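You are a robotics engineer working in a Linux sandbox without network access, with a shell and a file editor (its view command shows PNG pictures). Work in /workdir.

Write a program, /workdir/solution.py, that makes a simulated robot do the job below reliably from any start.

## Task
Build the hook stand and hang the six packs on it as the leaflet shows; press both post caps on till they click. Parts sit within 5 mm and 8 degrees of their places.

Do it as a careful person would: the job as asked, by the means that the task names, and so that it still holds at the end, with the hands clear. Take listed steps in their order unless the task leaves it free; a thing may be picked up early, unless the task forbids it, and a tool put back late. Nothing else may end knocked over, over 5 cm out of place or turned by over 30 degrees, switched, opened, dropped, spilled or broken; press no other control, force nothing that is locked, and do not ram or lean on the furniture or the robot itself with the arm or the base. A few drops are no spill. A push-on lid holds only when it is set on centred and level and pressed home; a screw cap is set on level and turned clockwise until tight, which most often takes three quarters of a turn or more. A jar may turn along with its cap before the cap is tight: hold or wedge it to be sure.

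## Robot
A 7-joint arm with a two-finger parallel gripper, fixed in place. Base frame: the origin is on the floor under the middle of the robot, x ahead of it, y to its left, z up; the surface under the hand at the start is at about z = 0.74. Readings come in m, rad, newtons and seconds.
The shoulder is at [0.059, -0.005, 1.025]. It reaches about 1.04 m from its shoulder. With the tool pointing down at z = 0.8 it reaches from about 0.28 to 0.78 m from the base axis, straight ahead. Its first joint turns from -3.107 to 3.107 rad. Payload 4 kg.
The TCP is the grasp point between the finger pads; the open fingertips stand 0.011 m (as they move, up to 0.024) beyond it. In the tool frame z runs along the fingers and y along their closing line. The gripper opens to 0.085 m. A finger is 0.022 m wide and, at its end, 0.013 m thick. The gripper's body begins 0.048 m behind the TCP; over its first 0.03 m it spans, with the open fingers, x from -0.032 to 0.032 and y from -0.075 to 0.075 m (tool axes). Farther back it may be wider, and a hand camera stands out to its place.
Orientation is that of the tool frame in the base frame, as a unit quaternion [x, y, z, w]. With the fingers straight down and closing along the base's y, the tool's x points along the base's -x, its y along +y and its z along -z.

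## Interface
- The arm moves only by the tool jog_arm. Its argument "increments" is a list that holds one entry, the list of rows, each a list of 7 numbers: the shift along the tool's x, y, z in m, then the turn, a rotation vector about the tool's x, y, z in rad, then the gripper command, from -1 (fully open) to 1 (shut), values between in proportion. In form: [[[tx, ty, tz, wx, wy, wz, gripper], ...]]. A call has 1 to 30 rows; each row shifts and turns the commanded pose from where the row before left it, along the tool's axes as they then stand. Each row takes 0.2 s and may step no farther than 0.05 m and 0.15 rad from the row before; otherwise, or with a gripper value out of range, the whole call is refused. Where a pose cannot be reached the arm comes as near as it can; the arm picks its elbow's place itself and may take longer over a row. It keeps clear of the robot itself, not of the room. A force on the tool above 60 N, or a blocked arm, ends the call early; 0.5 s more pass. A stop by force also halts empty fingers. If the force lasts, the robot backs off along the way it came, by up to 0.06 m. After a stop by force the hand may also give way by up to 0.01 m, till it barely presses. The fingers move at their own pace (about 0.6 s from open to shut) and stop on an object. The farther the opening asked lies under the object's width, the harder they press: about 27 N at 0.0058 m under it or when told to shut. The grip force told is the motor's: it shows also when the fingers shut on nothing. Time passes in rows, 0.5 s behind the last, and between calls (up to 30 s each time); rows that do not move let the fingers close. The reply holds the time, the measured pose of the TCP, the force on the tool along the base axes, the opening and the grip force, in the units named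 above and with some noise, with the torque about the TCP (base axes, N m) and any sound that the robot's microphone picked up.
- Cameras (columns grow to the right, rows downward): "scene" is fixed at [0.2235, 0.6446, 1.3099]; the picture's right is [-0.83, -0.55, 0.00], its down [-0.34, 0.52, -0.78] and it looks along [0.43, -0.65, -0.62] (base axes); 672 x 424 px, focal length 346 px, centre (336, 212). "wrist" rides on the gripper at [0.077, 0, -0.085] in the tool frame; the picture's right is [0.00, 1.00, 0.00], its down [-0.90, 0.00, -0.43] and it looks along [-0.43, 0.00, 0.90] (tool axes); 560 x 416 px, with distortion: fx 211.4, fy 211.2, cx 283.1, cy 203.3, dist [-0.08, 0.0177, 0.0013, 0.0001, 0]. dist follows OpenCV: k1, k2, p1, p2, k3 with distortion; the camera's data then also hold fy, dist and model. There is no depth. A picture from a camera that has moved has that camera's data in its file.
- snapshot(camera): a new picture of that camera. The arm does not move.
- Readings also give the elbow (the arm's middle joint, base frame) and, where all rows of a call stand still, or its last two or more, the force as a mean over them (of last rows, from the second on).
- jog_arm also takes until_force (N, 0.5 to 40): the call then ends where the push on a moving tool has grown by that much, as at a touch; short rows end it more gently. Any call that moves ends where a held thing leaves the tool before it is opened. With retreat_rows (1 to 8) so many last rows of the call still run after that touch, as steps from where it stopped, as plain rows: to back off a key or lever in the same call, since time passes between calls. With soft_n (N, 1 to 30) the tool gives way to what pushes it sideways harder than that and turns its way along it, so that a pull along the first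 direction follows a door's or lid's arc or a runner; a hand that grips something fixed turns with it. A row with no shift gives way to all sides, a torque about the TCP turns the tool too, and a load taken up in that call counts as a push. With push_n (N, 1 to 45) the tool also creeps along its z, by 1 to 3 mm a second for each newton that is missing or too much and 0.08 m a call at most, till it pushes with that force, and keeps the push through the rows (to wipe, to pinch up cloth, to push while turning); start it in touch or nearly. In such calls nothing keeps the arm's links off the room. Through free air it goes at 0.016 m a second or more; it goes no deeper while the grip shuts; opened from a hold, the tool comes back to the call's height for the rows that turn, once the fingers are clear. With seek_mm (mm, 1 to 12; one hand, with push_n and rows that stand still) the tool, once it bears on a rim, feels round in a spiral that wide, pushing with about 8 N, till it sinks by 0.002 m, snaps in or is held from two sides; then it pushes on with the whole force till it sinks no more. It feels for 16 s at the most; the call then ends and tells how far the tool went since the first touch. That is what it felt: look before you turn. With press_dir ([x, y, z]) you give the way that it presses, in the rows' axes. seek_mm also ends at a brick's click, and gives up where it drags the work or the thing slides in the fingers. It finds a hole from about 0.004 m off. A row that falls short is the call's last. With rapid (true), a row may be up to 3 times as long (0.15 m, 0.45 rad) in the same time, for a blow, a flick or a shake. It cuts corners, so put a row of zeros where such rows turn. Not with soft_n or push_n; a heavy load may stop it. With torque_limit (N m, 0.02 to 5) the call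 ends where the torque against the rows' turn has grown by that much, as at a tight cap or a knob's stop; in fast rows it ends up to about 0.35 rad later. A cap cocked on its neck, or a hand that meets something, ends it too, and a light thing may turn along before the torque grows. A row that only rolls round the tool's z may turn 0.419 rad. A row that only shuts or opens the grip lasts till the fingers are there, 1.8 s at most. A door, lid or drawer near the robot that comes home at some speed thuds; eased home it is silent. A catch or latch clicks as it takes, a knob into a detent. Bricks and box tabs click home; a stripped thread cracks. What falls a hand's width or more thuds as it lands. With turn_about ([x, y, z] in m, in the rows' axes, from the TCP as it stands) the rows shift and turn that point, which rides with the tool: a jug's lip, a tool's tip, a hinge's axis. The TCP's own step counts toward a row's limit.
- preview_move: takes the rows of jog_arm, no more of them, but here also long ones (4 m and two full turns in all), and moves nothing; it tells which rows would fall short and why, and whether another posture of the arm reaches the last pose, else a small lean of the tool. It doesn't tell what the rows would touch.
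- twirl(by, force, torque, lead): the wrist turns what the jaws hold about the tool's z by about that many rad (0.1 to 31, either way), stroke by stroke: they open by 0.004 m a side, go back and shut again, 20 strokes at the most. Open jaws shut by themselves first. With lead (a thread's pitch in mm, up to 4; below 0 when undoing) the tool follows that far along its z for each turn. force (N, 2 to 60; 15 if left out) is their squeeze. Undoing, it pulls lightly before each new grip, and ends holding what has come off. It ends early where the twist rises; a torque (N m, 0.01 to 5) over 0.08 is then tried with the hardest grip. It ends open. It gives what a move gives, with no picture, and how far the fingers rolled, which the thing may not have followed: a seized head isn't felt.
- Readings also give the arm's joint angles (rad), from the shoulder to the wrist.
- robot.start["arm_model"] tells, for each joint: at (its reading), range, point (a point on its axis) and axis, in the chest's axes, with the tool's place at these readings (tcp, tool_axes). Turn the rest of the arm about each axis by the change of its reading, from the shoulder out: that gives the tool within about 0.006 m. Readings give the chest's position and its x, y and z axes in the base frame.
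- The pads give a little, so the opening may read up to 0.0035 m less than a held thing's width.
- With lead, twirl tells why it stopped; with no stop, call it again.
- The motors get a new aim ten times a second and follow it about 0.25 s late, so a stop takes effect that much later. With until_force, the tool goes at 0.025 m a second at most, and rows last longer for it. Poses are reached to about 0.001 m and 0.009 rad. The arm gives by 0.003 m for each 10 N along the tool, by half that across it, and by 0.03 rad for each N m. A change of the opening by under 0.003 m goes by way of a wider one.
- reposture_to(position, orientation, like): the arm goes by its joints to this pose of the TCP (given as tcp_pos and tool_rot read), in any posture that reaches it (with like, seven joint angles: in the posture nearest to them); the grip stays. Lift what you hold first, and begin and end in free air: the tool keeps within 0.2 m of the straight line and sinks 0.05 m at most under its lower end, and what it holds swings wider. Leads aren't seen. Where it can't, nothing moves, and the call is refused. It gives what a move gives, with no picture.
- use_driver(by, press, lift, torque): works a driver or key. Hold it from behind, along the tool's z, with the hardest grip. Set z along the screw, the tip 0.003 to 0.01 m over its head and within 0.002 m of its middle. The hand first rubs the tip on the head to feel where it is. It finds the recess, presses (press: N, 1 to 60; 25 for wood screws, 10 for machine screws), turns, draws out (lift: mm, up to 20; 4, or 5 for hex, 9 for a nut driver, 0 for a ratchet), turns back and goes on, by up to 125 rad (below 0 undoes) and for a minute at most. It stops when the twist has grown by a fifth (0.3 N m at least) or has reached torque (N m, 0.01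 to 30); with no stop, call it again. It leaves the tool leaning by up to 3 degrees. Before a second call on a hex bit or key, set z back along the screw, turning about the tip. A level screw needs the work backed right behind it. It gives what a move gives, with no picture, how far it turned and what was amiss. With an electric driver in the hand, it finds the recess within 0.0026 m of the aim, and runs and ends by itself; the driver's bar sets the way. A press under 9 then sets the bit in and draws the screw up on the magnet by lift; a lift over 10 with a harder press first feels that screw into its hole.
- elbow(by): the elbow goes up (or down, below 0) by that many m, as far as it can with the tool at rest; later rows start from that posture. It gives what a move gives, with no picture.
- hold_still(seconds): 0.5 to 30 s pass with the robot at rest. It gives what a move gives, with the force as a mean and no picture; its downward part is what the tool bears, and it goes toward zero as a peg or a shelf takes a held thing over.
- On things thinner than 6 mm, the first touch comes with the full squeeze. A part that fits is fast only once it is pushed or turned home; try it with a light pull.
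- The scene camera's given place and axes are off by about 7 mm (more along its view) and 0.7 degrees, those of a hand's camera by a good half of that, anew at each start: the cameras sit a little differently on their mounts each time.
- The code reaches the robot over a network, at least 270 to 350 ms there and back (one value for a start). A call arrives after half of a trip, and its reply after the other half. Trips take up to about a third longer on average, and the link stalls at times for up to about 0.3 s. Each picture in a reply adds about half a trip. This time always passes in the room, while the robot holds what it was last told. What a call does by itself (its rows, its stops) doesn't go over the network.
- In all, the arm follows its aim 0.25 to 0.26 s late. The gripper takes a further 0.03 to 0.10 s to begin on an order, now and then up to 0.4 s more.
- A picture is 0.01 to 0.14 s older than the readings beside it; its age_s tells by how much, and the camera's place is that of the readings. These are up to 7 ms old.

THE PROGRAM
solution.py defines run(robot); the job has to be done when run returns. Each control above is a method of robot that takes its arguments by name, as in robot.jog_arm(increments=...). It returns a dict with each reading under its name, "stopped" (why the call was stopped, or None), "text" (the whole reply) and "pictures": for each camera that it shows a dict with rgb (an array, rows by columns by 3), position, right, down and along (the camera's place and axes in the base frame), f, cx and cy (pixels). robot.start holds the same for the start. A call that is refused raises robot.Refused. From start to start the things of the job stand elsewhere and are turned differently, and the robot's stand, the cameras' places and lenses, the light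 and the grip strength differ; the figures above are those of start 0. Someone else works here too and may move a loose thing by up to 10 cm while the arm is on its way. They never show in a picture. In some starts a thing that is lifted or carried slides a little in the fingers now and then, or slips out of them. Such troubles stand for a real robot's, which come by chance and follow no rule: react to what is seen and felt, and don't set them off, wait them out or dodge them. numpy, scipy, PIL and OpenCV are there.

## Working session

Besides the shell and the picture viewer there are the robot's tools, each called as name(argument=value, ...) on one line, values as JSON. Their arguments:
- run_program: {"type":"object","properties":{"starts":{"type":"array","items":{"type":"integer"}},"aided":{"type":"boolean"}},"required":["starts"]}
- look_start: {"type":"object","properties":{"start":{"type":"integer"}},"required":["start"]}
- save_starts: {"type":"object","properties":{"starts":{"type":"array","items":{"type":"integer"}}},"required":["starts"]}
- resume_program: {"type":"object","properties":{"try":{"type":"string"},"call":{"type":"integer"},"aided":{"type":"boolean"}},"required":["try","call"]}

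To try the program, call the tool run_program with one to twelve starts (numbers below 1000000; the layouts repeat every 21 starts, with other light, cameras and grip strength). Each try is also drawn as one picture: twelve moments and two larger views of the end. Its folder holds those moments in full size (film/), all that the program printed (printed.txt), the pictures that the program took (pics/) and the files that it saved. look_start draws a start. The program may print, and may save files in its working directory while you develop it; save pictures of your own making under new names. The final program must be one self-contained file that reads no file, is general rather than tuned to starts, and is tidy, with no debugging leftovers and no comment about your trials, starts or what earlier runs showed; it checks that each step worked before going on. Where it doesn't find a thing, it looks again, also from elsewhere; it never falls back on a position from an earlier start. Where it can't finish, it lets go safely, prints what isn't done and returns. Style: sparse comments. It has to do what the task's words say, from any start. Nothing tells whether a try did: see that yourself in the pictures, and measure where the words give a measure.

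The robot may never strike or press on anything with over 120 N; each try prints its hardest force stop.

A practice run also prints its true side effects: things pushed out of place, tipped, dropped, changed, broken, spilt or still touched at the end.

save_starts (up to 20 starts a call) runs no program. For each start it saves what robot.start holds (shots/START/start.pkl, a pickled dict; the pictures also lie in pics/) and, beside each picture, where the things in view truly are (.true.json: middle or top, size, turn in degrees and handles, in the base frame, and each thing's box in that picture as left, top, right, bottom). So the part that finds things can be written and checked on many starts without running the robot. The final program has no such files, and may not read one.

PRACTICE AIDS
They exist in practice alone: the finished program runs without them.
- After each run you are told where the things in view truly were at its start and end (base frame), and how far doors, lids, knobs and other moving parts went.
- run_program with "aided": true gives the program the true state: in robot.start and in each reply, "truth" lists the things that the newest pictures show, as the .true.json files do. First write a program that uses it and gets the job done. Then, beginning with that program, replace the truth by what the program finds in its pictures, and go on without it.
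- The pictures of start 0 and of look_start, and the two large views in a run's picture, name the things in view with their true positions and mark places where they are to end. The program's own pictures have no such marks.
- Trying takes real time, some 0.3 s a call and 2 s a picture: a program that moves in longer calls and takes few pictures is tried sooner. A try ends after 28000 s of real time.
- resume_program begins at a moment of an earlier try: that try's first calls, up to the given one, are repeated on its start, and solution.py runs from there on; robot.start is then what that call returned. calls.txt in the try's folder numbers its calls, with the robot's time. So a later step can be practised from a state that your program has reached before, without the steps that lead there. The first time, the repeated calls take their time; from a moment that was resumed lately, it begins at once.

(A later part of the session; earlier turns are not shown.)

```bash
cd /workdir && wc -l src/*.py && cat build.sh && cat src/a_geom.py src/b_models.py
```

```text
   92 src/a_geom.py
  195 src/b_models.py
  319 src/c_vision.py
  209 src/c_x_find.py
   91 src/d_kin.py
   64 src/e_world.py
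  200 src/f_arm.py
   72 src/g_grips.py
  192 src/h_job.py
  275 src/i_work.py
 1709 total
#!/bin/bash
cd /workdir
if [ "$1" = final ]; then cat src/*.py | grep -v '#dbg' > solution.py; else cat src/*.py tmp/harness.py > solution.py; fi
"""Builds the hook stand and hangs the six packs on it as the leaflet shows."""
import itertools

import cv2
import numpy as np
from scipy import ndimage
from scipy.sparse import csgraph
from scipy.spatial import ConvexHull
from scipy.spatial.transform import Rotation

MM = 1e-3
DEG = np.pi / 180
X, Y, Z = np.eye(3)
TABLE = 0.74


# ---------------------------------------------------------------- poses

def unit(v):
    v = np.asarray(v, float)
    return v / np.maximum(np.linalg.norm(v, axis=-1, keepdims=True), 1e-12)


def pose(p=(0, 0, 0), R=np.eye(3)):
    p, R = np.asarray(p, float), np.asarray(R, float)
    T = np.zeros(np.broadcast_shapes(p.shape[:-1], R.shape[:-2]) + (4, 4))
    T[..., :3, :3], T[..., :3, 3], T[..., 3, 3] = R, p, 1
    return T


def turn(vector):
    return Rotation.from_rotvec(vector).as_matrix()


def rot(axis, angle):
    return pose(R=turn(np.multiply.outer(angle, axis)))


def at(x=0.0, y=0.0, z=0.0):
    """A shift given in millimetres."""
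    return pose(np.array([x, y, z]) * MM)


def inv(T):
    R = np.swapaxes(T[..., :3, :3], -1, -2)
    return pose(-(R @ T[..., :3, 3:])[..., 0], R)


def apply(T, points):
    points = np.asarray(points, float)
    if points.ndim == 1:
        return T[..., :3, :3] @ points + T[..., :3, 3]
    return points @ np.swapaxes(T[..., :3, :3], -1, -2) + T[..., None, :3, 3]


def shifted(T, d):
    return pose(d) @ T


def twist(T):
    return np.r_[T[:3, 3], Rotation.from_matrix(T[:3, :3]).as_rotvec()]


def untwist(x):
    return pose(x[..., :3], turn(x[..., 3:]))


def apart(A, B):
    x = twist(inv(A) @ B)
    return np.linalg.norm(x[:3]), np.linalg.norm(x[3:])


def heading(v):
    return np.arctan2(v[..., 1], v[..., 0])


def wrap(angle):
    return (angle + np.pi) % (2 * np.pi) - np.pi


def axes_from(z, x):
    z = unit(z)
    x = unit(x - z * (z @ x))
    return np.array([x, np.cross(z, x), z]).T


def between(A, B, n):
    """The n poses that lead evenly from A to B."""
    s = np.arange(1, n + 1)[:, None] / n
    x = twist(inv(A) @ B)
    return A @ untwist(s * x)


# ---------------------------------------------------------------- shapes (given in millimetres)

class Solid:
    """A convex piece: its faces as half-spaces, and its edges with the faces that meet there."""

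    def __init__(self, corners):
        self.corners = np.asarray(corners, float).reshape(-1, 3) * MM
        hull = ConvexHull(self.corners)
        eq = hull.equations
        same = (eq[:, :3] @ eq[:, :3].T > 1 - 1e-7).argmax(1)
        self.planes = eq[np.unique(same)]
        self.triangles, self.normals = self.corners[hull.simplices], eq[:, :3]
        self.edges = [(*self.corners[np.delete(hull.simplices[i], k)], eq[i, :3], eq[j, :3])
                      for i, row in enumerate(hull.neighbors) for k, j in enumerate(row) if same[i] < same[j]]
        self.outline = np.concatenate([np.linspace(a, b, 2 + int(np.linalg.norm(b - a) / 0.04)) for a, b, _, _ in self.edges])


def box(x, y, z):
    span = [v if isinstance(v, tuple) else (-v, v) for v in (x, y, z)]
    return Solid(list(itertools.product(*span)))


def rod(a, b, ra, rb=None, sides=20):
    a, b = np.array(a, float), np.array(b, float)
    R = axes_from(b - a, X if abs(unit(b - a)[0]) < 0.9 else Y)
    angle = np.arange(sides) * 2 * np.pi / sides
    ring = np.c_[np.cos(angle), np.sin(angle)] @ R[:, :2].T * 1.005
    return Solid(np.r_[a + ring * ra, b + ring * (rb or ra)])


def upright(x, y, z, ra, rb=None):
    return rod((x, y, z[0]), (x, y, z[1]), ra, rb)


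def slab(half, outline, x=0):
    return Solid([(x + s * half, y, z) for s in (-1, 1) for y, z in outline])


class Shape:
    """A set of solids with points along their edges and over their faces.

    Marks are printed edges: (point, point, face normal, way out of the part's colour).
    """

    def __init__(self, solids, marks=(), step=2.5, patch=6.0, paint=None):
        self.solids = solids
        self.planes = np.concatenate([s.planes for s in solids])
        self.first = np.cumsum([0] + [len(s.planes) for s in solids[:-1]])
        self.corners = np.concatenate([s.corners for s in solids])
        self.centre = (self.corners.min(0) + self.corners.max(0)) / 2
        self.radius = np.linalg.norm(self.corners - self.centre, axis=1).max()
        if step:
            self._sample_edges(marks, step * MM)
        if patch:
            self._sample_faces(patch * MM, paint)

    def depth(self, points):
        return np.maximum.reduceat(points @ self.planes[:, :3].T + self.planes[:, 3], self.first, axis=1)

    def _sample_edges(self, marks, step):
        rows = []
        lines = [(k, *e) for k, s in enumerate(self.solids) for e in s.edges]
        for k, a, b, n, m in lines + [(-1, np.array(a) * MM, np.array(b) * MM, n, m) for a, b, n, m in marks]:
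            count = max(1, round(np.linalg.norm(b - a) / step))
            rows += [np.r_[a + (b - a) * (i + 0.5) / count, unit(b - a), n, m, k] for i in range(count)]
        rows = np.array(rows)
        depth = self.depth(rows[:, :3])
        depth[np.arange(len(rows)), rows[:, 12].astype(int)] = 1
        rows = rows[(depth.min(1) > 0.1 * MM) | (rows[:, 12] < 0)]
        self.edge, self.along, self.side_a, self.side_b = np.split(rows[:, :12], 4, axis=1)
        self.mark = rows[:, 12] < 0
        self.sharp = (self.side_a * self.side_b).sum(1) < 0.8

    def _sample_faces(self, patch, paint):
        rows = []
        for k, s in enumerate(self.solids):
            area = np.linalg.norm(np.cross(*np.swapaxes(s.triangles[:, 1:] - s.triangles[:, :1], 0, 1)), axis=1) / 2
            count = max(4, round(area.sum() / patch ** 2))
            i = np.arange(count) + 0.5
            face = np.searchsorted(np.cumsum(area), i / count * area.sum())
            u, v = np.sqrt(i * 0.7548777 % 1)[:, None], (i * 0.5698403 % 1)[:, None]
            a, b, c = np.swapaxes(s.triangles[face], 0, 1)
            p = a * (1 - u) + u * (b * (1 - v) + c * v)
            depth = self.depth(p)
            depth[:, k] = 1
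            rows.append(np.c_[p, s.normals[face] * area.sum() / count][depth.min(1) > 0.1 * MM])
        self.skin, self.skin_area = np.split(np.concatenate(rows), 2, axis=1)
        self.tint = paint(self.skin / MM, unit(self.skin_area)) if paint else np.ones(len(self.skin))

    def blocks(self, eye, points, grow=0.0, short=1.5 * MM):
        """Which of the sight lines from eye to the points pass through the shape."""
        ray = points - eye
        rate = ray @ self.planes[:, :3].T
        rate[np.abs(rate) < 1e-12] = 1e-12
        t = -(self.planes[:, :3] @ eye + self.planes[:, 3] - grow) / rate
        enter = np.maximum.reduceat(np.where(rate < 0, t, 0), self.first, axis=1)
        leave = np.minimum.reduceat(np.where(rate > 0, t, np.inf), self.first, axis=1)
        return ((enter < leave) & (enter < 1 - short / np.linalg.norm(ray, axis=1)[:, None])).any(1)


def ring_marks(centre, radius, normal, sides=16):
    R = axes_from(normal, X)
    angle = np.arange(2 * sides + 1) * np.pi / sides
    way = np.c_[np.cos(angle), np.sin(angle)] @ R[:, :2].T
    points = np.array(centre) + way * radius / np.cos(np.pi / sides)
    return [(points[i], points[i + 2], normal, -way[i + 1]) for i in range(0, 2 * sides, 2)]


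def outline_marks(corners, normal):
    corners = np.array(corners, float)
    return [(a, b, normal, unit((a + b) / 2 - corners.mean(0))) for a, b in zip(corners, np.roll(corners, 1, 0))]


POST_X, POST_Y, PLATE, SOCKET_TOP = 128, 40, 6, 46
POST_LENGTH, SHOULDER = 194, 150
NOTCH_FLOOR, CLIP_DEPTH = 24, 22
HOLE_Z, HOLE_RADIUS, ROD_RADIUS = 83, 7, 2.5
ROD = np.array([[0, -6.4, 8], [0, -88.4, 8], [0, -100.5, 15]])

BASE = Shape([box(150, 75, (0, PLATE))] + [upright(s * POST_X, POST_Y, (PLATE, SOCKET_TOP), 15) for s in (-1, 1)],
             step=5, patch=0)
STRIP = Shape([box(135, (-69, -47), (PLATE - 0.1, PLATE))], step=5, patch=8)
POST = Shape([upright(0, 0, (0, SHOULDER), 8), upright(0, 0, (SHOULDER, POST_LENGTH - 5), 5),
              upright(0, 0, (POST_LENGTH - 5, POST_LENGTH), 5, 3)], step=4)
BAR = Shape([box(117, 3, (0, NOTCH_FLOOR))] + [upright(s * POST_X, 0, (0, 30), 11.5) for s in (-1, 1)]
            + [Solid([(x, y, z) for y in (-3, 3) for x, z in
                      ((a, NOTCH_FLOOR), (b, NOTCH_FLOOR), (a + 2, 29), (b - 2, 29))])
               for a, b in ((-119, -91), (-69, -51), (-29, -11), (11, 29), (51, 69), (91, 119))], step=4)
CAP = Shape([upright(0, 0, (0, 16), 11), upright(0, 0, (16, 20), 11, 7)], patch=4)
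HOOK = Shape([slab(9.5, [(s * 6.4, 0), (s * 5.6, 0), (s * 3.4, 4), (s * 3.4, CLIP_DEPTH), (s * 6.4, CLIP_DEPTH)])
              for s in (-1, 1)]
             + [box(9.5, 6.4, (CLIP_DEPTH, 25)), box(9.5, 3, (25, 41)),
                rod(ROD[0], ROD[1], ROD_RADIUS), rod(ROD[1], ROD[2], ROD_RADIUS)], step=2, patch=4)
PACK = Shape([box(25, 10, (0, 66)), box(25, 1, (66, 98))],
             [m for s in (-1, 1) for m in ring_marks((0, s, HOLE_Z), HOLE_RADIUS, s * Y)
              + [((-24, s * 10, z), (24, s * 10, z), s * Y, way) for z, way in ((12, Z), (42, -Z))]],
             paint=lambda p, n: 1.0 - (np.abs(n[:, 1]) > 0.9) * ((p[:, 2] < 66) | (np.hypot(p[:, 0], p[:, 2] - HOLE_Z) < HOLE_RADIUS)))
PRINT = Shape([box(25, 10, (0, 66))], step=0, patch=9, paint=lambda p, n: 0.8 * (np.abs(n[:, 1]) > 0.9))
SIGN = Shape([box(95, 2, (47, 97))] + [box((x - w, x + w), d, z) for x in (-40, 40)
                                       for w, d, z in ((10, 6.4, (0, 25)), (6, 3, (25, 47)))], step=0)
SIGN_FACE = Shape([box(95, 2, (47, 82))], step=4, patch=8)

PLATE_FACE = Shape([box(150, (-45, 75), (0, PLATE))], step=0, patch=14)


def bulk(*solids):
    return Shape(solids, step=0, patch=0)


TRAY_FACE = Shape([box(160, 115, (0, 8))], step=8, patch=25)
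TRAY = bulk(box(160, 115, (0, 8)), box((127, 133), 106, (8, 48)), *[box((x - 2, x + 2), 110, (8, 12)) for x in (-41, -68, -111, -139)])
RACK = bulk(box((-95, 145), (165, 275), (0, 12)), *[box((x - 4, x + 4), (163, 277), (8, 64)) for x in range(-75, 126, 50)])
SHELVES = bulk(box((-75, 160), (310, 800), (0, 450)), box((-175, -75), (335, 800), (0, 300)), box((230, 450), (345, 800), (0, 300)))
NEXT_BENCH = bulk(box((-220, 700), (-1500, -830), (0, 70)))
BOARD_FACE = Shape([box(160, 100, (0, 8))], step=8, patch=25)
HOLDERS = [at(x, -62, 8) for x in (40, 120)]
BOARD = bulk(box(160, 100, (0, 8)), box(62, (2, 8), (8, 34)), *[upright(x, 70, (8, 34), 5) for x in (-128, 128)],
             *[upright(x, -62, (8, 34), 13) for x in (40, 120)])


def on_sheet(y, up, **options):
    return Shape([Solid([(0.45 * s + d, v, 0.893 * s) for v in y for s in up for d in (0, 0.5)])], **options)


PANEL = on_sheet((-168, -32), (13, 83), step=5, patch=10)
MARGIN = on_sheet((-25, 40), (5, 90), step=0, patch=14)
LEAFLET = bulk(Solid([(x, y, z) for y in (-213, 213) for x, z in ((-4, 0), (128, 270), (195, 0))]))
GROUND = bulk(box(3000, 3000, (-100, 0)))


def finger_tip(opening):
    """How far the fingertips stand beyond the TCP, in mm, at an opening in mm."""
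    return np.sqrt(57.5 ** 2 - (opening / 2 - 5.7) ** 2) - 33


def link(half, a, b, r):
    angle = np.arange(8) * np.pi / 4
    return slab(half, [(y + r * np.cos(t), z + r * np.sin(t)) for y, z in (a, b) for t in angle])


MOUNT = pose(np.array([77, 0, -84.6]) * MM, axes_from([-0.4303, 0, 0.9027], Y))


def hand_solids(opening):
    a, tip = opening / 2, finger_tip(opening)
    finger = [slab(11, [(a, tip), (a + 8, tip), (a + 13, tip - 5), (a + 13, tip - 38), (a, tip - 38)]),
              slab(14, [(a + 2, tip - 36), (a + 14, tip - 30), (a + 32, tip - 49), (a + 28, tip - 57), (a + 2, tip - 50)]),
              link(19.5, (13.2, -77.5), (a + 7.5, tip - 45), 7.5),
              link(14, (62, -89.5), (68, -39), 6.5), link(11, (30.6, -83.5), (62, -89.5), 7)]
    camera = Solid(apply(MOUNT, box(18, 22, (-28, -1)).corners) / MM)
    return (finger + [Solid(s.corners * [1, -1, 1] / MM) for s in finger]
            + [box(30, 38, (-100, -56)), rod((0, 0, -85), (0, 0, -150), 38, 44, 12), camera,
               box((35, 80), 22, (-135, -108)), box((40, 82), 46, (-190, -135)), box((-58, -35), 20, (-135, -95))])
```

```bash
cd /workdir && cat src/c_vision.py
```

```text
# ---------------------------------------------------------------- pictures

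def soft(x, edge, width):
    return np.clip((x - edge) / width + 0.5, 0, 1)


# For each colour: a plain contrast that falls at its border, and how surely a pixel has it.
CONTRAST = {
    'blue': lambda r, g, b: b - r,
    'green': lambda r, g, b: g - (r + r + b) / 3,
    'orange': lambda r, g, b: r - g,
    'red': lambda r, g, b: r - g,
    'yellow': lambda r, g, b: (g - b) * 0.8,
    'dark': lambda r, g, b: -(r + g) / 2,
    'wood': lambda r, g, b: (r - b) - 0.25 * r,
}
MATCH = {
    'blue': lambda r, g, b: soft((b - r) / (b + 15), 0.27, 0.2) * soft((b - g) / (b + 15), 0.15, 0.15),
    'green': lambda r, g, b: soft((g - np.maximum(r, b)) / (g + 15), 0.15, 0.16),
    'orange': lambda r, g, b: soft((r - g) / (r + 15), 0.3, 0.12) * soft((g - b) / (r + 15), 0.12, 0.08)
    * soft((r - g) / (np.abs(r - b) + 4), 0.5, 0.08),
    'blue print': lambda r, g, b: soft((b - r) / (b + 15), 0.12, 0.12),
    'green print': lambda r, g, b: soft((g - r) / (g + 15), 0.04, 0.08) * soft((g - b) / (g + 15), 0.05, 0.06),
    'orange print': lambda r, g, b: soft((r - g) / (r + 15), 0.16, 0.1) * soft((r - g) / (np.abs(r - b) + 4), 0.5, 0.08),
    'red': lambda r, g, b: soft((r - g) / (r + 15), 0.42, 0.2) * (1 - soft((g - b) / (r + 15), 0.14, 0.08)),
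    'yellow': lambda r, g, b: soft((g - b) / (g + 15), 0.5, 0.12) * soft(g / (r + 1), 0.75, 0.08) * soft(r / (g + 1), 0.8, 0.1),
    'dark': lambda r, g, b: (1 - soft(r, 85, 40)) * (1 - soft(np.abs(r - b) + np.abs(r - g), 24, 16)),
    'wood': lambda r, g, b: soft((r - b) / (r + 10), 0.3, 0.12) * (1 - soft(np.abs((r - g) / (r + 10) - 0.21), 0.15, 0.06)),
    'paper': lambda r, g, b: soft(b / (r + 1), 0.89, 0.05) * soft(g, 95, 40),
}
VIVID = ('blue', 'green', 'orange', 'red', 'yellow')
HANDS = {}
RANDOM = np.random.default_rng(0)


def hand_shape(opening):
    key = int(round(opening))
    if key not in HANDS:
        HANDS[key] = Shape(hand_solids(key), step=0, patch=0)
    return HANDS[key]


class Lens:
    """What is learnt about a camera at this start: how it really sits, and its colour gains."""

    def __init__(self, mount=None):
        self.mount, self.fix, self.gain, self.hidden = mount, np.eye(4), np.ones(3, np.float32), {}


class Picture:
    def __init__(self, data, lens, opening=85.0):
        self.raw, self.lens, self.opening = np.ascontiguousarray(data['rgb'], np.uint8), lens, opening
        self.given = pose(data['position'], axes_from(data['along'], np.array(data['right'])))
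        self.focal = np.array([data['f'], data.get('fy', data['f'])])
        self.middle = np.array([data['cx'], data['cy']])
        self.dist = np.array(data.get('dist', np.zeros(5)), float)
        self.cache = {}

    @property
    def T(self):
        return self.given @ self.lens.fix

    @property
    def tool(self):
        return self.given @ inv(self.lens.mount)

    def layer(self, kind, colour=None):
        if (kind, colour) not in self.cache:
            rgb = self.raw * self.lens.gain
            if kind == 'match':
                rgb = cv2.GaussianBlur(rgb, (0, 0), 0.6)
            table = MATCH if kind == 'match' else CONTRAST
            self.cache[kind, colour] = table[colour](*np.moveaxis(rgb, 2, 0)).astype(np.float32) if colour else rgb
        return self.cache[kind, colour]

    def chrome(self):
        """Bare metal mirrors the ceiling, so it shows as narrow streaks that are bluer than the bench."""
        r, g, b = np.moveaxis(cv2.GaussianBlur(self.raw * self.lens.gain, (0, 0), 0.7), 2, 0)
        blue = (b + 8) / (0.6 * r + 0.4 * g + 8)
        width = int(np.clip(self.focal[0] * 0.011 / (self.T[2, 3] - TABLE), 4, 20)) * 2 + 1
        around, dim = (cv2.morphologyEx(v, cv2.MORPH_OPEN, np.ones((width, width), np.uint8)) for v in (blue, g))
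        on_bench = soft(blue - around, 0.03 + 0.3 * np.maximum(0.86 - around, 0), 0.04) * soft(blue, 0.72, 0.1)
        return np.maximum(on_bench * soft(g, 95, 30), soft(g / (dim + 10), 1.45, 0.3) * soft(blue, 0.92, 0.06) * soft(g, 85, 30))

    def evidence(self, colour):
        """From 1 where a pixel has the colour to -1 where it has not; 0 where something may stand in front."""
        if colour not in self.cache:
            match = self.chrome() if colour == 'chrome' else self.layer('match', colour)
            own = colour.split()[0]
            if own != colour:
                width = int(np.clip(self.focal[0] * 0.012 / (self.T[2, 3] - TABLE - 0.03), 3, 30)) * 2 + 1
                match = cv2.morphologyEx(match, cv2.MORPH_CLOSE, np.ones((width, width), np.uint8))
                match = np.maximum(match, 0.4 * self.layer('match', 'paper'))
            front = np.maximum.reduce([self.layer('match', c) for c in VIVID + ('dark',) * (own in ('wood', 'paper')) if c != own])
            front = cv2.dilate(front, np.ones((3, 3))) * (1 - match * (colour in VIVID))
            self.cache[colour] = (2 * match - 1) * self.clear * (1 - front)
        return self.cache[colour]

    def pixels(self, points):
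        T = self.T
        return self.project(*np.moveaxis((points - T[:3, 3]) @ T[:3, :3], -1, 0))

    def project(self, x, y, z):
        scale = 1 / np.maximum(z, 1e-3)
        x, y = x * scale, y * scale
        rr = np.minimum(x * x + y * y, 9)
        k1, k2, p1, p2, k3, fx, fy, cx, cy = np.r_[self.dist, self.focal, self.middle].tolist()
        gain = 1 + rr * (k1 + rr * (k2 + rr * k3)) + 2 * (p1 * y + p2 * x)
        uv = np.stack([(x * gain + p2 * rr) * fx + cx, (y * gain + p1 * rr) * fy + cy], -1)
        uv[rr >= 9] = -1e4
        return uv

    def rays(self, uv):
        flat = cv2.undistortPointsIter((np.reshape(uv, (-1, 1, 2)) - self.middle) / self.focal, np.eye(3), self.dist,
                                       None, None, (3, 20, 1e-8))[:, 0]
        return unit(np.c_[flat, np.ones(len(flat))])

    @staticmethod
    def sample(image, uv, outside=0.0):
        flat = uv.reshape(-1, 2).astype(np.float32)
        grid = np.resize(flat, (-(-len(flat) // 1024), 1024, 2))
        out = cv2.remap(image, grid, None, cv2.INTER_LINEAR, borderValue=(outside,) * 3)
        return out.reshape((-1,) + image.shape[2:])[:len(flat)].reshape(uv.shape[:-1] + image.shape[2:])

    @property
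    def clear(self):
        """1 where the hand does not hide the room."""
        key = round(self.opening / 2) * 2
        if key not in self.lens.hidden:
            h, w = self.raw.shape[:2]
            free = np.ones((h // 4, w // 4), np.float32)
            if self.lens.mount is not None:
                uv = np.mgrid[:h // 4, :w // 4][::-1].reshape(2, -1).T * 4 + 1.5
                eye = self.lens.mount @ self.lens.fix
                fingers = Shape(hand_shape(key).solids[:12], step=0, patch=0)
                free[:] = ~fingers.blocks(eye[:3, 3], apply(eye, self.rays(uv)), 2.5 * MM).reshape(free.shape)
            self.lens.hidden[key] = cv2.resize(free, (w, h))
        return self.lens.hidden[key]

    def in_frame(self, uv, border=3):
        h, w = self.raw.shape[:2]
        return (uv[..., 0] > border) & (uv[..., 0] < w - 1 - border) & (uv[..., 1] > border) & (uv[..., 1] < h - 1 - border)

    def hides(self, points, others=()):
        eye, hidden = self.T[:3, 3], np.zeros(len(points), bool)
        if self.lens.mount is not None:
            back = inv(self.tool)
            fingers = hand_shape(self.opening)
            hidden = fingers.blocks(apply(back, eye + 0.01 * self.T[:3, 2]), apply(back, points), 1 * MM, 0)
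        for shape, T in others:
            back = inv(T)
            hidden |= shape.blocks(apply(back, eye), apply(back, points), 1 * MM, 3 * MM)
        return hidden


# ---------------------------------------------------------------- fitting shapes to pictures

def edge_profiles(shape, colour, T, pic, steps, others):
    """The shape's visible edge points, how each shifts across its edge in the picture as it moves, and
    how strong an edge the picture has at the given pixel offsets from it."""
    colour = colour if colour in CONTRAST else None
    eye = apply(inv(T), pic.T[:3, 3])
    sight = shape.edge - eye
    front_a, front_b = (shape.side_a * sight).sum(1) < 0, (shape.side_b * sight).sum(1) < 0
    rim = (front_a != front_b) & ~shape.mark
    crease = front_a & front_b & shape.sharp & ~shape.mark & (colour is None)
    keep = np.nonzero(rim | crease | shape.mark & ((shape.side_a * unit(sight)).sum(1) < -0.2))[0]
    keep = keep[pic.in_frame(pic.pixels(apply(T, shape.edge[keep])))]
    across = np.cross(unit(sight[keep]), shape.along[keep])
    wide = np.linalg.norm(across, axis=1) > 0.25
    keep, across = keep[wide], unit(across[wide])
    out = np.where(shape.mark[keep, None], shape.side_b[keep], shape.side_a[keep] + shape.side_b[keep])
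    across *= np.sign((across * out).sum(1))[:, None]
    local = shape.edge[keep]
    seen = ~shape.blocks(eye, local, -0.1 * MM) & ~pic.hides(apply(T, local), others)
    if colour:
        seen &= shape.mark[keep] | ~shape.blocks(eye, local + across * 1.5 * MM, short=-1)
    points, keep, across = apply(T, local[seen]), keep[seen], across[seen] @ T[:3, :3].T
    if not len(points):
        return points, points, np.zeros((0, len(steps)), np.float32)
    uv = pic.pixels(points)
    slope = np.stack([pic.pixels(points + d * 1e-5) - uv for d in np.eye(3)], -1) / 1e-5
    tangent = unit(np.einsum('nij,nj->ni', slope, shape.along[keep] @ T[:3, :3].T))
    normal = tangent[:, ::-1] * [1, -1]
    normal *= np.sign(np.einsum('ni,nij,nj->n', normal, slope, across))[:, None]
    spots = uv[:, None] + steps[:, None] * normal[:, None]
    profile = sum(pic.sample(pic.layer('contrast', colour), spots + side * tangent[:, None]) for side in (-1, 0, 1)) / 3
    rise = ndimage.gaussian_filter1d(profile, 1.2, axis=1, order=1, mode='nearest') * 2
    response = np.maximum(-rise, 0) if colour else np.sqrt((rise ** 2).mean(2))
    return points, np.einsum('ni,nij->nj', normal, slope), response * pic.in_frame(spots, 2)


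def pixel_steps(span):
    return np.arange(-np.ceil(span) - 2, np.ceil(span) + 2.1, 0.5, dtype=np.float32)


def edge_matches(shape, colour, T, pic, span, others=()):
    """Like edge_profiles, but gives the offset and the firmness of the best edge within span pixels."""
    steps = pixel_steps(span)
    points, slope, response = edge_profiles(shape, colour, T, pic, steps, others)
    before, here, after, steps = response[:, :-2], response[:, 1:-1], response[:, 2:], steps[1:-1]
    peak = (here >= before) & (here > after) & (np.abs(steps) <= span)
    merit = (peak * here) ** (1.0 if colour in CONTRAST else 0.5) * np.exp(-(steps / span) ** 2)
    i, k = np.arange(len(points)), merit.argmax(1)
    a, b, c = before[i, k], here[i, k], after[i, k]
    offset = steps[k] + 0.25 * np.clip((a - c) / np.minimum(a - 2 * b + c, -1e-6), -1, 1)
    return points, slope, offset, soft(b, 4, 5) * (merit[i, k] > 0)


def motion_rows(points, slope, T):
    g, p = slope @ T[:3, :3], apply(inv(T), points)
    return np.c_[g, np.cross(p, g)]


def robust_step(J, offset, weight, span, stiffness, pull, stops=None):
    """The motion that best explains the offsets; stops are rows and gaps that may not fall below zero."""
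    x, scale, pressed = np.zeros(J.shape[1]), span, False
    rows, gaps = stops or (np.zeros((0, len(x))), np.zeros(0))
    for _ in range(5):
        w = weight / (1 + ((offset - J @ x) / scale) ** 2) ** 2
        pressed = pressed | (gaps + rows @ x < -0.3 * MM)
        firm = rows.T * pressed * 3e8 / max(pressed.sum(), 1)
        x = np.linalg.solve((J.T * w) @ J + firm @ rows + np.diag(stiffness), (J.T * w) @ offset - firm @ gaps + pull)
        scale = max(scale * 0.7, 0.7)
    return x


def best_overlay(J, response, steps, sigma, stops):
    """The motion, of about sigma at most, that lays the edge points best on the picture's edges."""
    merit = (response / (response + 5)).astype(np.float32)
    first = np.arange(len(J))[:, None] * len(steps)
    J, rows, gaps = (J * sigma * 2).astype(np.float32), stops[0] * sigma, stops[1][:, None]
    found = []
    for _ in range(3):
        mean, spread = np.zeros(6), np.eye(6)
        for blur in np.geomspace(steps[-1] / 3, 0.5, 9):
            eased = cv2.GaussianBlur(cv2.dilate(merit, np.ones((1, 2 * int(blur) + 1))), (0, 1), 1.5 * blur)
            x = RANDOM.multivariate_normal(mean, spread, 200, method='cholesky').T
            k = np.clip(J @ x.astype(np.float32) + len(steps) / 2, 0, len(steps) - 1).astype(np.intp)
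            score = eased.take(first + k).mean(0) - 0.004 * (x ** 2).sum(0) - 25 * np.maximum(-gaps - rows @ x, 0).max(0, initial=0)
            best = x[:, np.argsort(-score)[:20]]
            mean, spread = best.mean(1), 0.85 * np.cov(best) + 0.2 * spread
        found.append((score.max(), mean * sigma))
    return max(found, key=lambda f: f[0])[1]


def fit(looks, T, pics, loose, frame=None, others=(), ground=None, reach=0):
    """Refines the pose T by the edges in the pictures; gives it and the share of its edges that were found.

    loose says in mm and degrees, along the axes of frame, how far the pose may well be off. With reach, a search
    over that many pixels comes first. ground gives the points of a pose that may not sink and their room below.
    """
    start, frame = T, T if frame is None else frame
    rel, sigma = inv(T) @ frame, np.array(loose) * np.repeat([MM, DEG], 3)
    for k, span in enumerate([reach] * bool(reach) + [3, 2, 2]):
        F, wide = T @ rel, reach and k == 0
        found = [edge_profiles(shape, colour, T, pic, pixel_steps(span), others) if wide else
                 edge_matches(shape, colour, T, pic, span, others) for shape, colour in looks for pic in pics]
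        if sum(len(f[0]) for f in found) < 8:
            return start, 0.0
        points, slope, *seen = (np.concatenate(f) for f in zip(*found))
        feet, gaps = ground(T) if ground else (np.zeros((0, 3)), np.zeros(0))
        J, stops = motion_rows(points, slope, F), (motion_rows(feet, np.tile(Z, (len(feet), 1)), F), gaps)
        if wide:
            some = slice(None, None, len(J) // 500 + 1)
            x = best_overlay(J[some], seen[0][some], pixel_steps(span), sigma, stops)
        else:
            x = robust_step(J, *seen, span * 0.6, 6 / sigma ** 2, 6 / sigma ** 2 * twist(inv(F) @ frame), stops)
        T = F @ untwist(x) @ inv(rel)
    return T, float(np.mean(seen[1] * np.exp(-(seen[0] - J @ x) ** 2)))


def calibrate(lens, things, pics):
    """Finds how the hand camera sits, from things that lie flat on the table, seen from many sides."""
    poses = [T for _, T in things]
    for span in (8, 6, 4, 3, 2, 2, 2):
        blocks, offsets, weights = [], [], []
        for k, (looks, _) in enumerate(things):
            for (shape, colour), pic in itertools.product(looks, pics):
                points, slope, offset, firmness = edge_matches(shape, colour, poses[k], pic, span)
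                J = np.zeros((len(points), 6 + 6 * len(things)))
                J[:, :6] = -motion_rows(points, slope, pic.T)
                J[:, 6 + 6 * k:12 + 6 * k] = motion_rows(points, slope, poses[k])
                blocks.append(J), offsets.append(offset), weights.append(firmness)
        stiff = 6 / np.r_[[3 * MM] * 3, [0.4 * DEG] * 3, [1, 1, 0.5 * MM, 0.1 * DEG, 0.1 * DEG, 1] * len(things)] ** 2
        error = np.concatenate([twist(inv(lens.fix))] + [
            twist(inv(T) @ pose([*T[:2, 3], TABLE]) @ rot(Z, heading(T[:3, 0]))) for T in poses])
        x = robust_step(*map(np.concatenate, (blocks, offsets, weights)), span * 0.6, stiff, stiff * error)
        lens.fix = lens.fix @ untwist(x[:6])
        poses = [T @ untwist(d) for T, d in zip(poses, x[6:].reshape(-1, 6))]
    lens.hidden.clear()
    return poses


def balance(lens, pics, points, floor=0.0):
    """Sets the camera's colour gains so that the bench at the points comes out in its usual beige.

    floor is the share of the points that may show the darker floor instead.
    """
    rgb = []
    for pic in pics:
        uv = pic.pixels(points)
        seen = pic.in_frame(uv) & (pic.sample(pic.clear, uv) > 0.99)
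        rgb.append(pic.sample(cv2.blur(pic.raw.astype(np.float32), (3, 3)), uv)[seen])
    rgb = np.concatenate(rgb) + 1
    hue = np.log(rgb[:, [0, 2]] / rgb[:, [1]])
    plain = (np.abs(hue - [0.1, -0.1]) < 0.25).all(1) & (rgb.max(1) < 250) & (rgb.min(1) > 55)
    if plain.sum() < 50:
        return
    plain &= rgb[:, 1] >= np.quantile(rgb[plain, 1], floor)
    rgb, hue = rgb[plain], hue[plain]
    counts, reds, blues = np.histogram2d(*hue.T, 50, ((-0.15, 0.35), (-0.35, 0.15)))
    counts = ndimage.gaussian_filter(counts, 1.5) * np.exp(-((blues[:-1] + 0.17) / 0.17) ** 2)
    i, j = np.unravel_index(counts.argmax(), counts.shape)
    bench = np.linalg.norm(hue - [reds[i] + 0.005, blues[j] + 0.005], axis=1) < 0.035
    lens.gain = (np.array([190, 180, 160]) / np.median(rgb[bench], 0)).astype(np.float32)
    for pic in pics:
        pic.cache.clear()
```

```bash
cd /workdir && cat src/c_x_find.py
```

```text
# ---------------------------------------------------------------- finding things

def tilted(axis, *degrees):
    return [rot(axis, d * DEG) for d in degrees]


class Kind:
    """A sort of thing: its body, its outlines and coloured areas, and the ways in which it may rest."""

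    def __init__(self, name, body, edges, areas=None, rests=(np.eye(4),), twins=(), turns=24, flat=False, spots=None):
        self.name, self.body, self.edges, self.rests, self.flat = name, body, edges, rests, flat
        self.twins = [np.eye(4), *twins]
        self.areas = []
        for shape, colour in areas or edges:
            shown = np.nonzero(shape.tint > 0)[0]
            some = shown[::len(shown) // 130 + 1]
            self.areas.append((shape.skin[some], shape.skin_area[some] * shape.tint[some, None] * len(shown) / len(some), colour))
        self.resting = self._resting(rests, turns)
        self.spots = self.areas[0][0][::len(self.areas[0][0]) // 20 + 1] if spots is None else np.array(spots) * MM

    def overlaps(self, A, B):
        return np.mean(self.body.depth(apply(inv(B) @ A, shape_cloud(self.body).points.reshape(-1, 3))).min(1) < 2 * MM) > 0.25

    def _resting(self, rests, turns):
        poses, ways = [], []
        for (way, rest), lift in itertools.product(enumerate(rests), (0,) if self.flat else (0, 8 * MM)):
            alike = sum(abs((rest @ twin @ inv(rest))[2, 2] - 1) < 1e-6 for twin in self.twins)
            for k in range(-(-turns // alike)):
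                T = rot(Z, k * 2 * np.pi / turns) @ rest @ pose(-self.body.centre)
                T[2, 3] += lift - apply(T, self.body.corners)[:, 2].min()
                poses.append(T), ways.append(way)
        return np.array(poses), np.array(ways)


HALF_TURN = [rot(Z, np.pi)]
ROUND = tilted(Z, *range(15, 360, 15))
KINDS = {kind.name: kind for kind in [
    Kind('base', BASE, [(BASE, 'dark'), (STRIP, 'yellow')], [(STRIP, 'yellow'), (PLATE_FACE, 'dark')], turns=48, flat=True),
    Kind('tray', TRAY, [(TRAY_FACE, 'wood')], twins=HALF_TURN, flat=True),
    Kind('board', BOARD, [(BOARD_FACE, 'wood')], twins=HALF_TURN, flat=True),
    Kind('leaflet', LEAFLET, [(PANEL, 'dark')], [(PANEL, 'dark'), (MARGIN, 'paper')], flat=True),
    Kind('post', POST, [(POST, 'chrome')], rests=tilted(X, 0, 90), twins=ROUND, turns=48,
         spots=[(0, 0, z) for z in range(5, 190, 12)]),
    Kind('bar', BAR, [(BAR, 'dark')], rests=tilted(X, 0, 90, 180), twins=HALF_TURN, turns=72,
         spots=[(x, 0, z) for x in np.linspace(-128, 128, 11) for z in (8, 20)]),
    Kind('cap', CAP, [(CAP, 'red')], rests=tilted(X, 0, 90), twins=ROUND, turns=8),
    Kind('hook', HOOK, [(HOOK, 'chrome')], rests=[rot(X, 0.06)] + tilted(Y, 90, -90), turns=48,
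         spots=[ROD[0] + s * (ROD[1] - ROD[0]) for s in np.linspace(0.1, 1, 11)] + [(ROD[1] + ROD[2]) / 2]
         + [(x, 0, z) for x in (-5, 5) for z in (22, 36)]),
    Kind('sign', SIGN, [(SIGN_FACE, 'yellow')], None, tilted(X, 0, 90), HALF_TURN, 36),
    *[Kind(colour, PACK, [(PACK, colour)], [(PACK, colour), (PRINT, colour + ' print')],
           tilted(X, 0, 25, 50, 85) + tilted(Y, 90), HALF_TURN, 16)
      for colour in ('blue', 'orange', 'green')]]}


class Judge:
    """Marks poses of a kind by how well its colours fill its outline in the pictures; about 1 at best."""

    def __init__(self, kind, pics, others):
        self.kind, self.pics, self.others = kind, pics, others
        self.images = {}

    def image(self, pic, colour):
        if (pic, colour) not in self.images:
            self.images[pic, colour] = pic.evidence(colour) * blank_out(pic, self.others)
        return self.images[pic, colour]

    def cover(self, poses, pics):
        score, whole, centre = np.zeros(len(poses)), 0.0, self.kind.body.centre
        for (points, areas, colour), pic in itertools.product(self.kind.areas, pics):
            rel = inv(pic.T) @ poses
            eye = inv(rel)[:, :3, 3] - centre
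            shown = np.maximum(eye @ areas.T - (areas * (points - centre)).sum(1), 0) / (eye ** 2).sum(1, keepdims=True)
            uv = pic.project(*np.swapaxes(rel[:, :3].astype(np.float32) @ np.c_[points, np.ones(len(points))].T.astype(np.float32), 0, 1))
            score += (shown * pic.sample(self.image(pic, colour), uv)).sum(1)
            whole += shown[0] @ (0.05 + pic.sample(np.abs(self.image(pic, colour)), uv[0]))
        return score / whole

    def polish(self, T, pics, spread=1.0):
        """Jiggles the pose T towards the best cover."""
        body, loose = self.kind.body, not self.kind.flat
        shift, spin = max(6 * MM, 0.09 * body.radius), np.clip(0.012 / body.radius, 0.08, 0.22)
        sigma = np.array([shift, shift, 5 * MM * loose, spin * loose, spin * loose, spin]) * spread
        T = T @ pose(body.centre)
        for _ in range(7):
            x = RANDOM.normal(size=(80, 6)) * sigma
            x[0] = 0
            poses = pose(T[:3, 3] + x[:, :3], turn(x[:, 3:]) @ T[:3, :3]) @ pose(-body.centre)
            sunk = np.maximum(TABLE - 1 * MM - (poses[:, 2, :3] @ body.corners.T).min(1) - poses[:, 2, 3], 0)
            poses[:, 2, 3] += sunk
            x[:, 2] += sunk
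            best = x[np.argsort(-self.cover(poses, pics))[:8]]
            step = best.mean(0)
            T = pose(T[:3, 3] + step[:3], turn(step[3:]) @ T[:3, :3])
            sigma = (0.35 * sigma + 0.5 * np.sqrt(best.var(0) + 0.5 * step ** 2)) * (sigma > 0)
        return T @ pose(-body.centre)

    def trim(self, T, pics):
        """The pose that the edges give near T, and a mark for it from 0 to 1."""
        loose = (10, 10, 0.5, 10, 10, 10) if self.kind.flat else (6, 6, 6, 10, 10, 10)
        T, share = fit(self.kind.edges, T, pics, (4, 3, 2, 2), loose, others=self.others, flat=self.kind.flat)
        mirrors_bench = self.kind.name == 'post' and T[2, 2] > 0.9
        return T, share * (0.7 if mirrors_bench else soft(self.cover(T[None], pics)[0], 0.2, 1.1))

    def near(self, point, yaw=np.eye(4), ways=3):
        """The best pose of a thing that rests about point in whatever way, and its mark."""
        pics = facing(self.pics, point * [1, 1, 0] + Z * (TABLE + 0.02), 5)
        if not pics:
            return pose(point), 0.0
        poses, rests = self.kind.resting
        shifts = np.r_[[0 * X], rot(Z, np.arange(6) * np.pi / 3)[:, :3, 0], 2 * rot(Z, np.arange(6) * np.pi / 3 + 0.5)[:, :3, 0]]
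        shifts = shifts[:max(1, 2000 // len(poses))] * 0.16 * self.kind.body.radius
        poses = pose((shifts + [*point[:2], TABLE])[:, None]) @ yaw @ poses
        poses, rests = poses.reshape(-1, 4, 4), np.tile(rests, len(shifts))
        cover = self.cover(poses, pics)
        if cover.max() < -0.25:
            return poses[0], 0.0
        order = np.argsort(-cover)
        firsts = order[np.sort(np.unique(rests[order], return_index=True)[1])[:ways]]
        poses = np.array([self.polish(T, pics) for T in poses[firsts[cover[firsts] >= cover.max() - 0.25]]])
        cover = self.cover(poses, pics)
        return max((self.trim(T, pics) for T in poses[cover >= cover.max() - 0.12]), key=lambda found: found[1])

    def spots(self, area, count):
        """Places in the area where the kind's colour shows, the likeliest first."""
        kind = self.kind
        images = [self.image(pic, kind.areas[0][2]) for pic in self.pics]
        levels, rim = {}, int(kind.body.radius / area.cell) + 2
        best = np.full(area.size, -np.inf, np.float32)
        for T in kind.resting[0]:
            total = np.zeros(area.size, np.float32)
            for x, y, z in apply(T, kind.spots):
                h, i, j = np.abs(HEIGHTS - z).argmin(), rim + round(x / area.cell), rim + round(y / area.cell)
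                if h not in levels:
                    levels[h] = np.pad(cv2.GaussianBlur(area.level(HEIGHTS[h], self.pics, images), (0, 0), 0.7), rim,
                                       constant_values=-0.5)
                total += levels[h][i:i + area.size[0], j:j + area.size[1]]
            np.maximum(best, total / len(kind.spots), out=best)
        best = cv2.GaussianBlur(best, (0, 0), 0.06 * kind.body.radius / area.cell) if kind.areas[0][2] != 'chrome' else best
        reach = int(np.clip(kind.body.radius * 0.4, 0.01, 0.03) / area.cell)
        peaks = np.argwhere((best == ndimage.maximum_filter(best, 2 * reach + 1)) & (best > -0.65))
        return [area.point(i, j) for i, j in peaks[np.argsort(-best[tuple(peaks.T)])[:count]]]

    def search(self, area, tries):
        """Things of the kind in the area as (pose, mark), the surest first."""
        found = [self.near(point, pose(R=area.F[:3, :3])) for point in self.spots(area, tries)]
        kept = []
        for T, mark in sorted(found, key=lambda f: -f[1]):
            if area.holds(apply(T, self.kind.body.centre)) and not any(self.kind.overlaps(T, other) for other, _ in kept):
                kept.append((T, mark))
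        return kept


def blank_out(pic, things):
    """0 where the things (shape, pose) show in the picture, 1 elsewhere."""
    mask = np.ones(pic.raw.shape[:2], np.float32)
    for shape, T in things:
        for solid in shape.solids:
            uv = pic.pixels(apply(T, solid.outline))
            uv = uv[np.abs(uv).max(1) < 2000]
            if len(uv) > 2:
                outline = cv2.convexHull(uv.round().astype(np.int32))
                cv2.fillConvexPoly(mask, outline, 0)
                cv2.polylines(mask, [outline], True, 0, 2)
    return mask


class Area:
    """A rectangle of the bench, x by y in the frame F, as a grid of cells."""

    def __init__(self, F, x, y, cell=3 * MM):
        self.F, self.cell, (self.corner, self.far) = F, cell, np.array([x, y]).T
        self.size = tuple(int(np.ceil((b - a) / cell / 8)) * 8 for a, b in (x, y))

    def holds(self, point):
        p = apply(inv(self.F), point)[:2]
        return bool(((p > self.corner) & (p < self.far)).all())

    def point(self, i, j, height=0.0):
        x, y, z = np.broadcast_arrays(self.corner[0] + i * self.cell, self.corner[1] + j * self.cell, height)
        p = np.stack([x, y, z], -1)
        return p @ self.F[:3, :3].T + [*self.F[:2, 3], TABLE]

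    def points(self, every):
        return self.point(*np.mgrid[:self.size[0]:every, :self.size[1]:every].reshape(2, -1))

    def level(self, height, pics, images):
        """The mean of what the images show at that height over each cell; near pictures count more."""
        total, weight = 0.0, 0.5
        coarse = self.point(*np.mgrid[-4.5:self.size[0] + 4:8, -4.5:self.size[1] + 4:8], height)
        for pic, image in zip(pics, images):
            near = 1 / np.linalg.norm(coarse - pic.T[:3, 3], axis=2, keepdims=True)
            maps = cv2.resize(np.dstack([pic.pixels(coarse), near]).astype(np.float32), None, fx=8, fy=8)[8:-8, 8:-8]
            uv = np.ascontiguousarray(maps[..., :2])
            total = total + maps[..., 2] * cv2.remap(image, uv, None, cv2.INTER_LINEAR)
            weight = weight + maps[..., 2] * cv2.remap(pic.clear, uv, None, cv2.INTER_LINEAR)
        return total / weight


HEIGHTS = np.array([4, 9, 14, 20, 27, 36, 47, 60, 75, 92, 120, 160, 210]) * MM


def facing(pics, point, count):
    """The nearest few pictures that show the point."""
    around = point + 0.03 * np.array([0 * X, X, -X, Y, -Y, Z, 2 * Z])
    worth = [pic.sample(pic.clear, pic.pixels(around)).mean() ** 2 / np.linalg.norm(pic.T[:3, 3] - point) for pic in pics]
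    return [pics[k] for k in np.argsort(worth)[::-1][:count] if worth[k] > 0.3]
```

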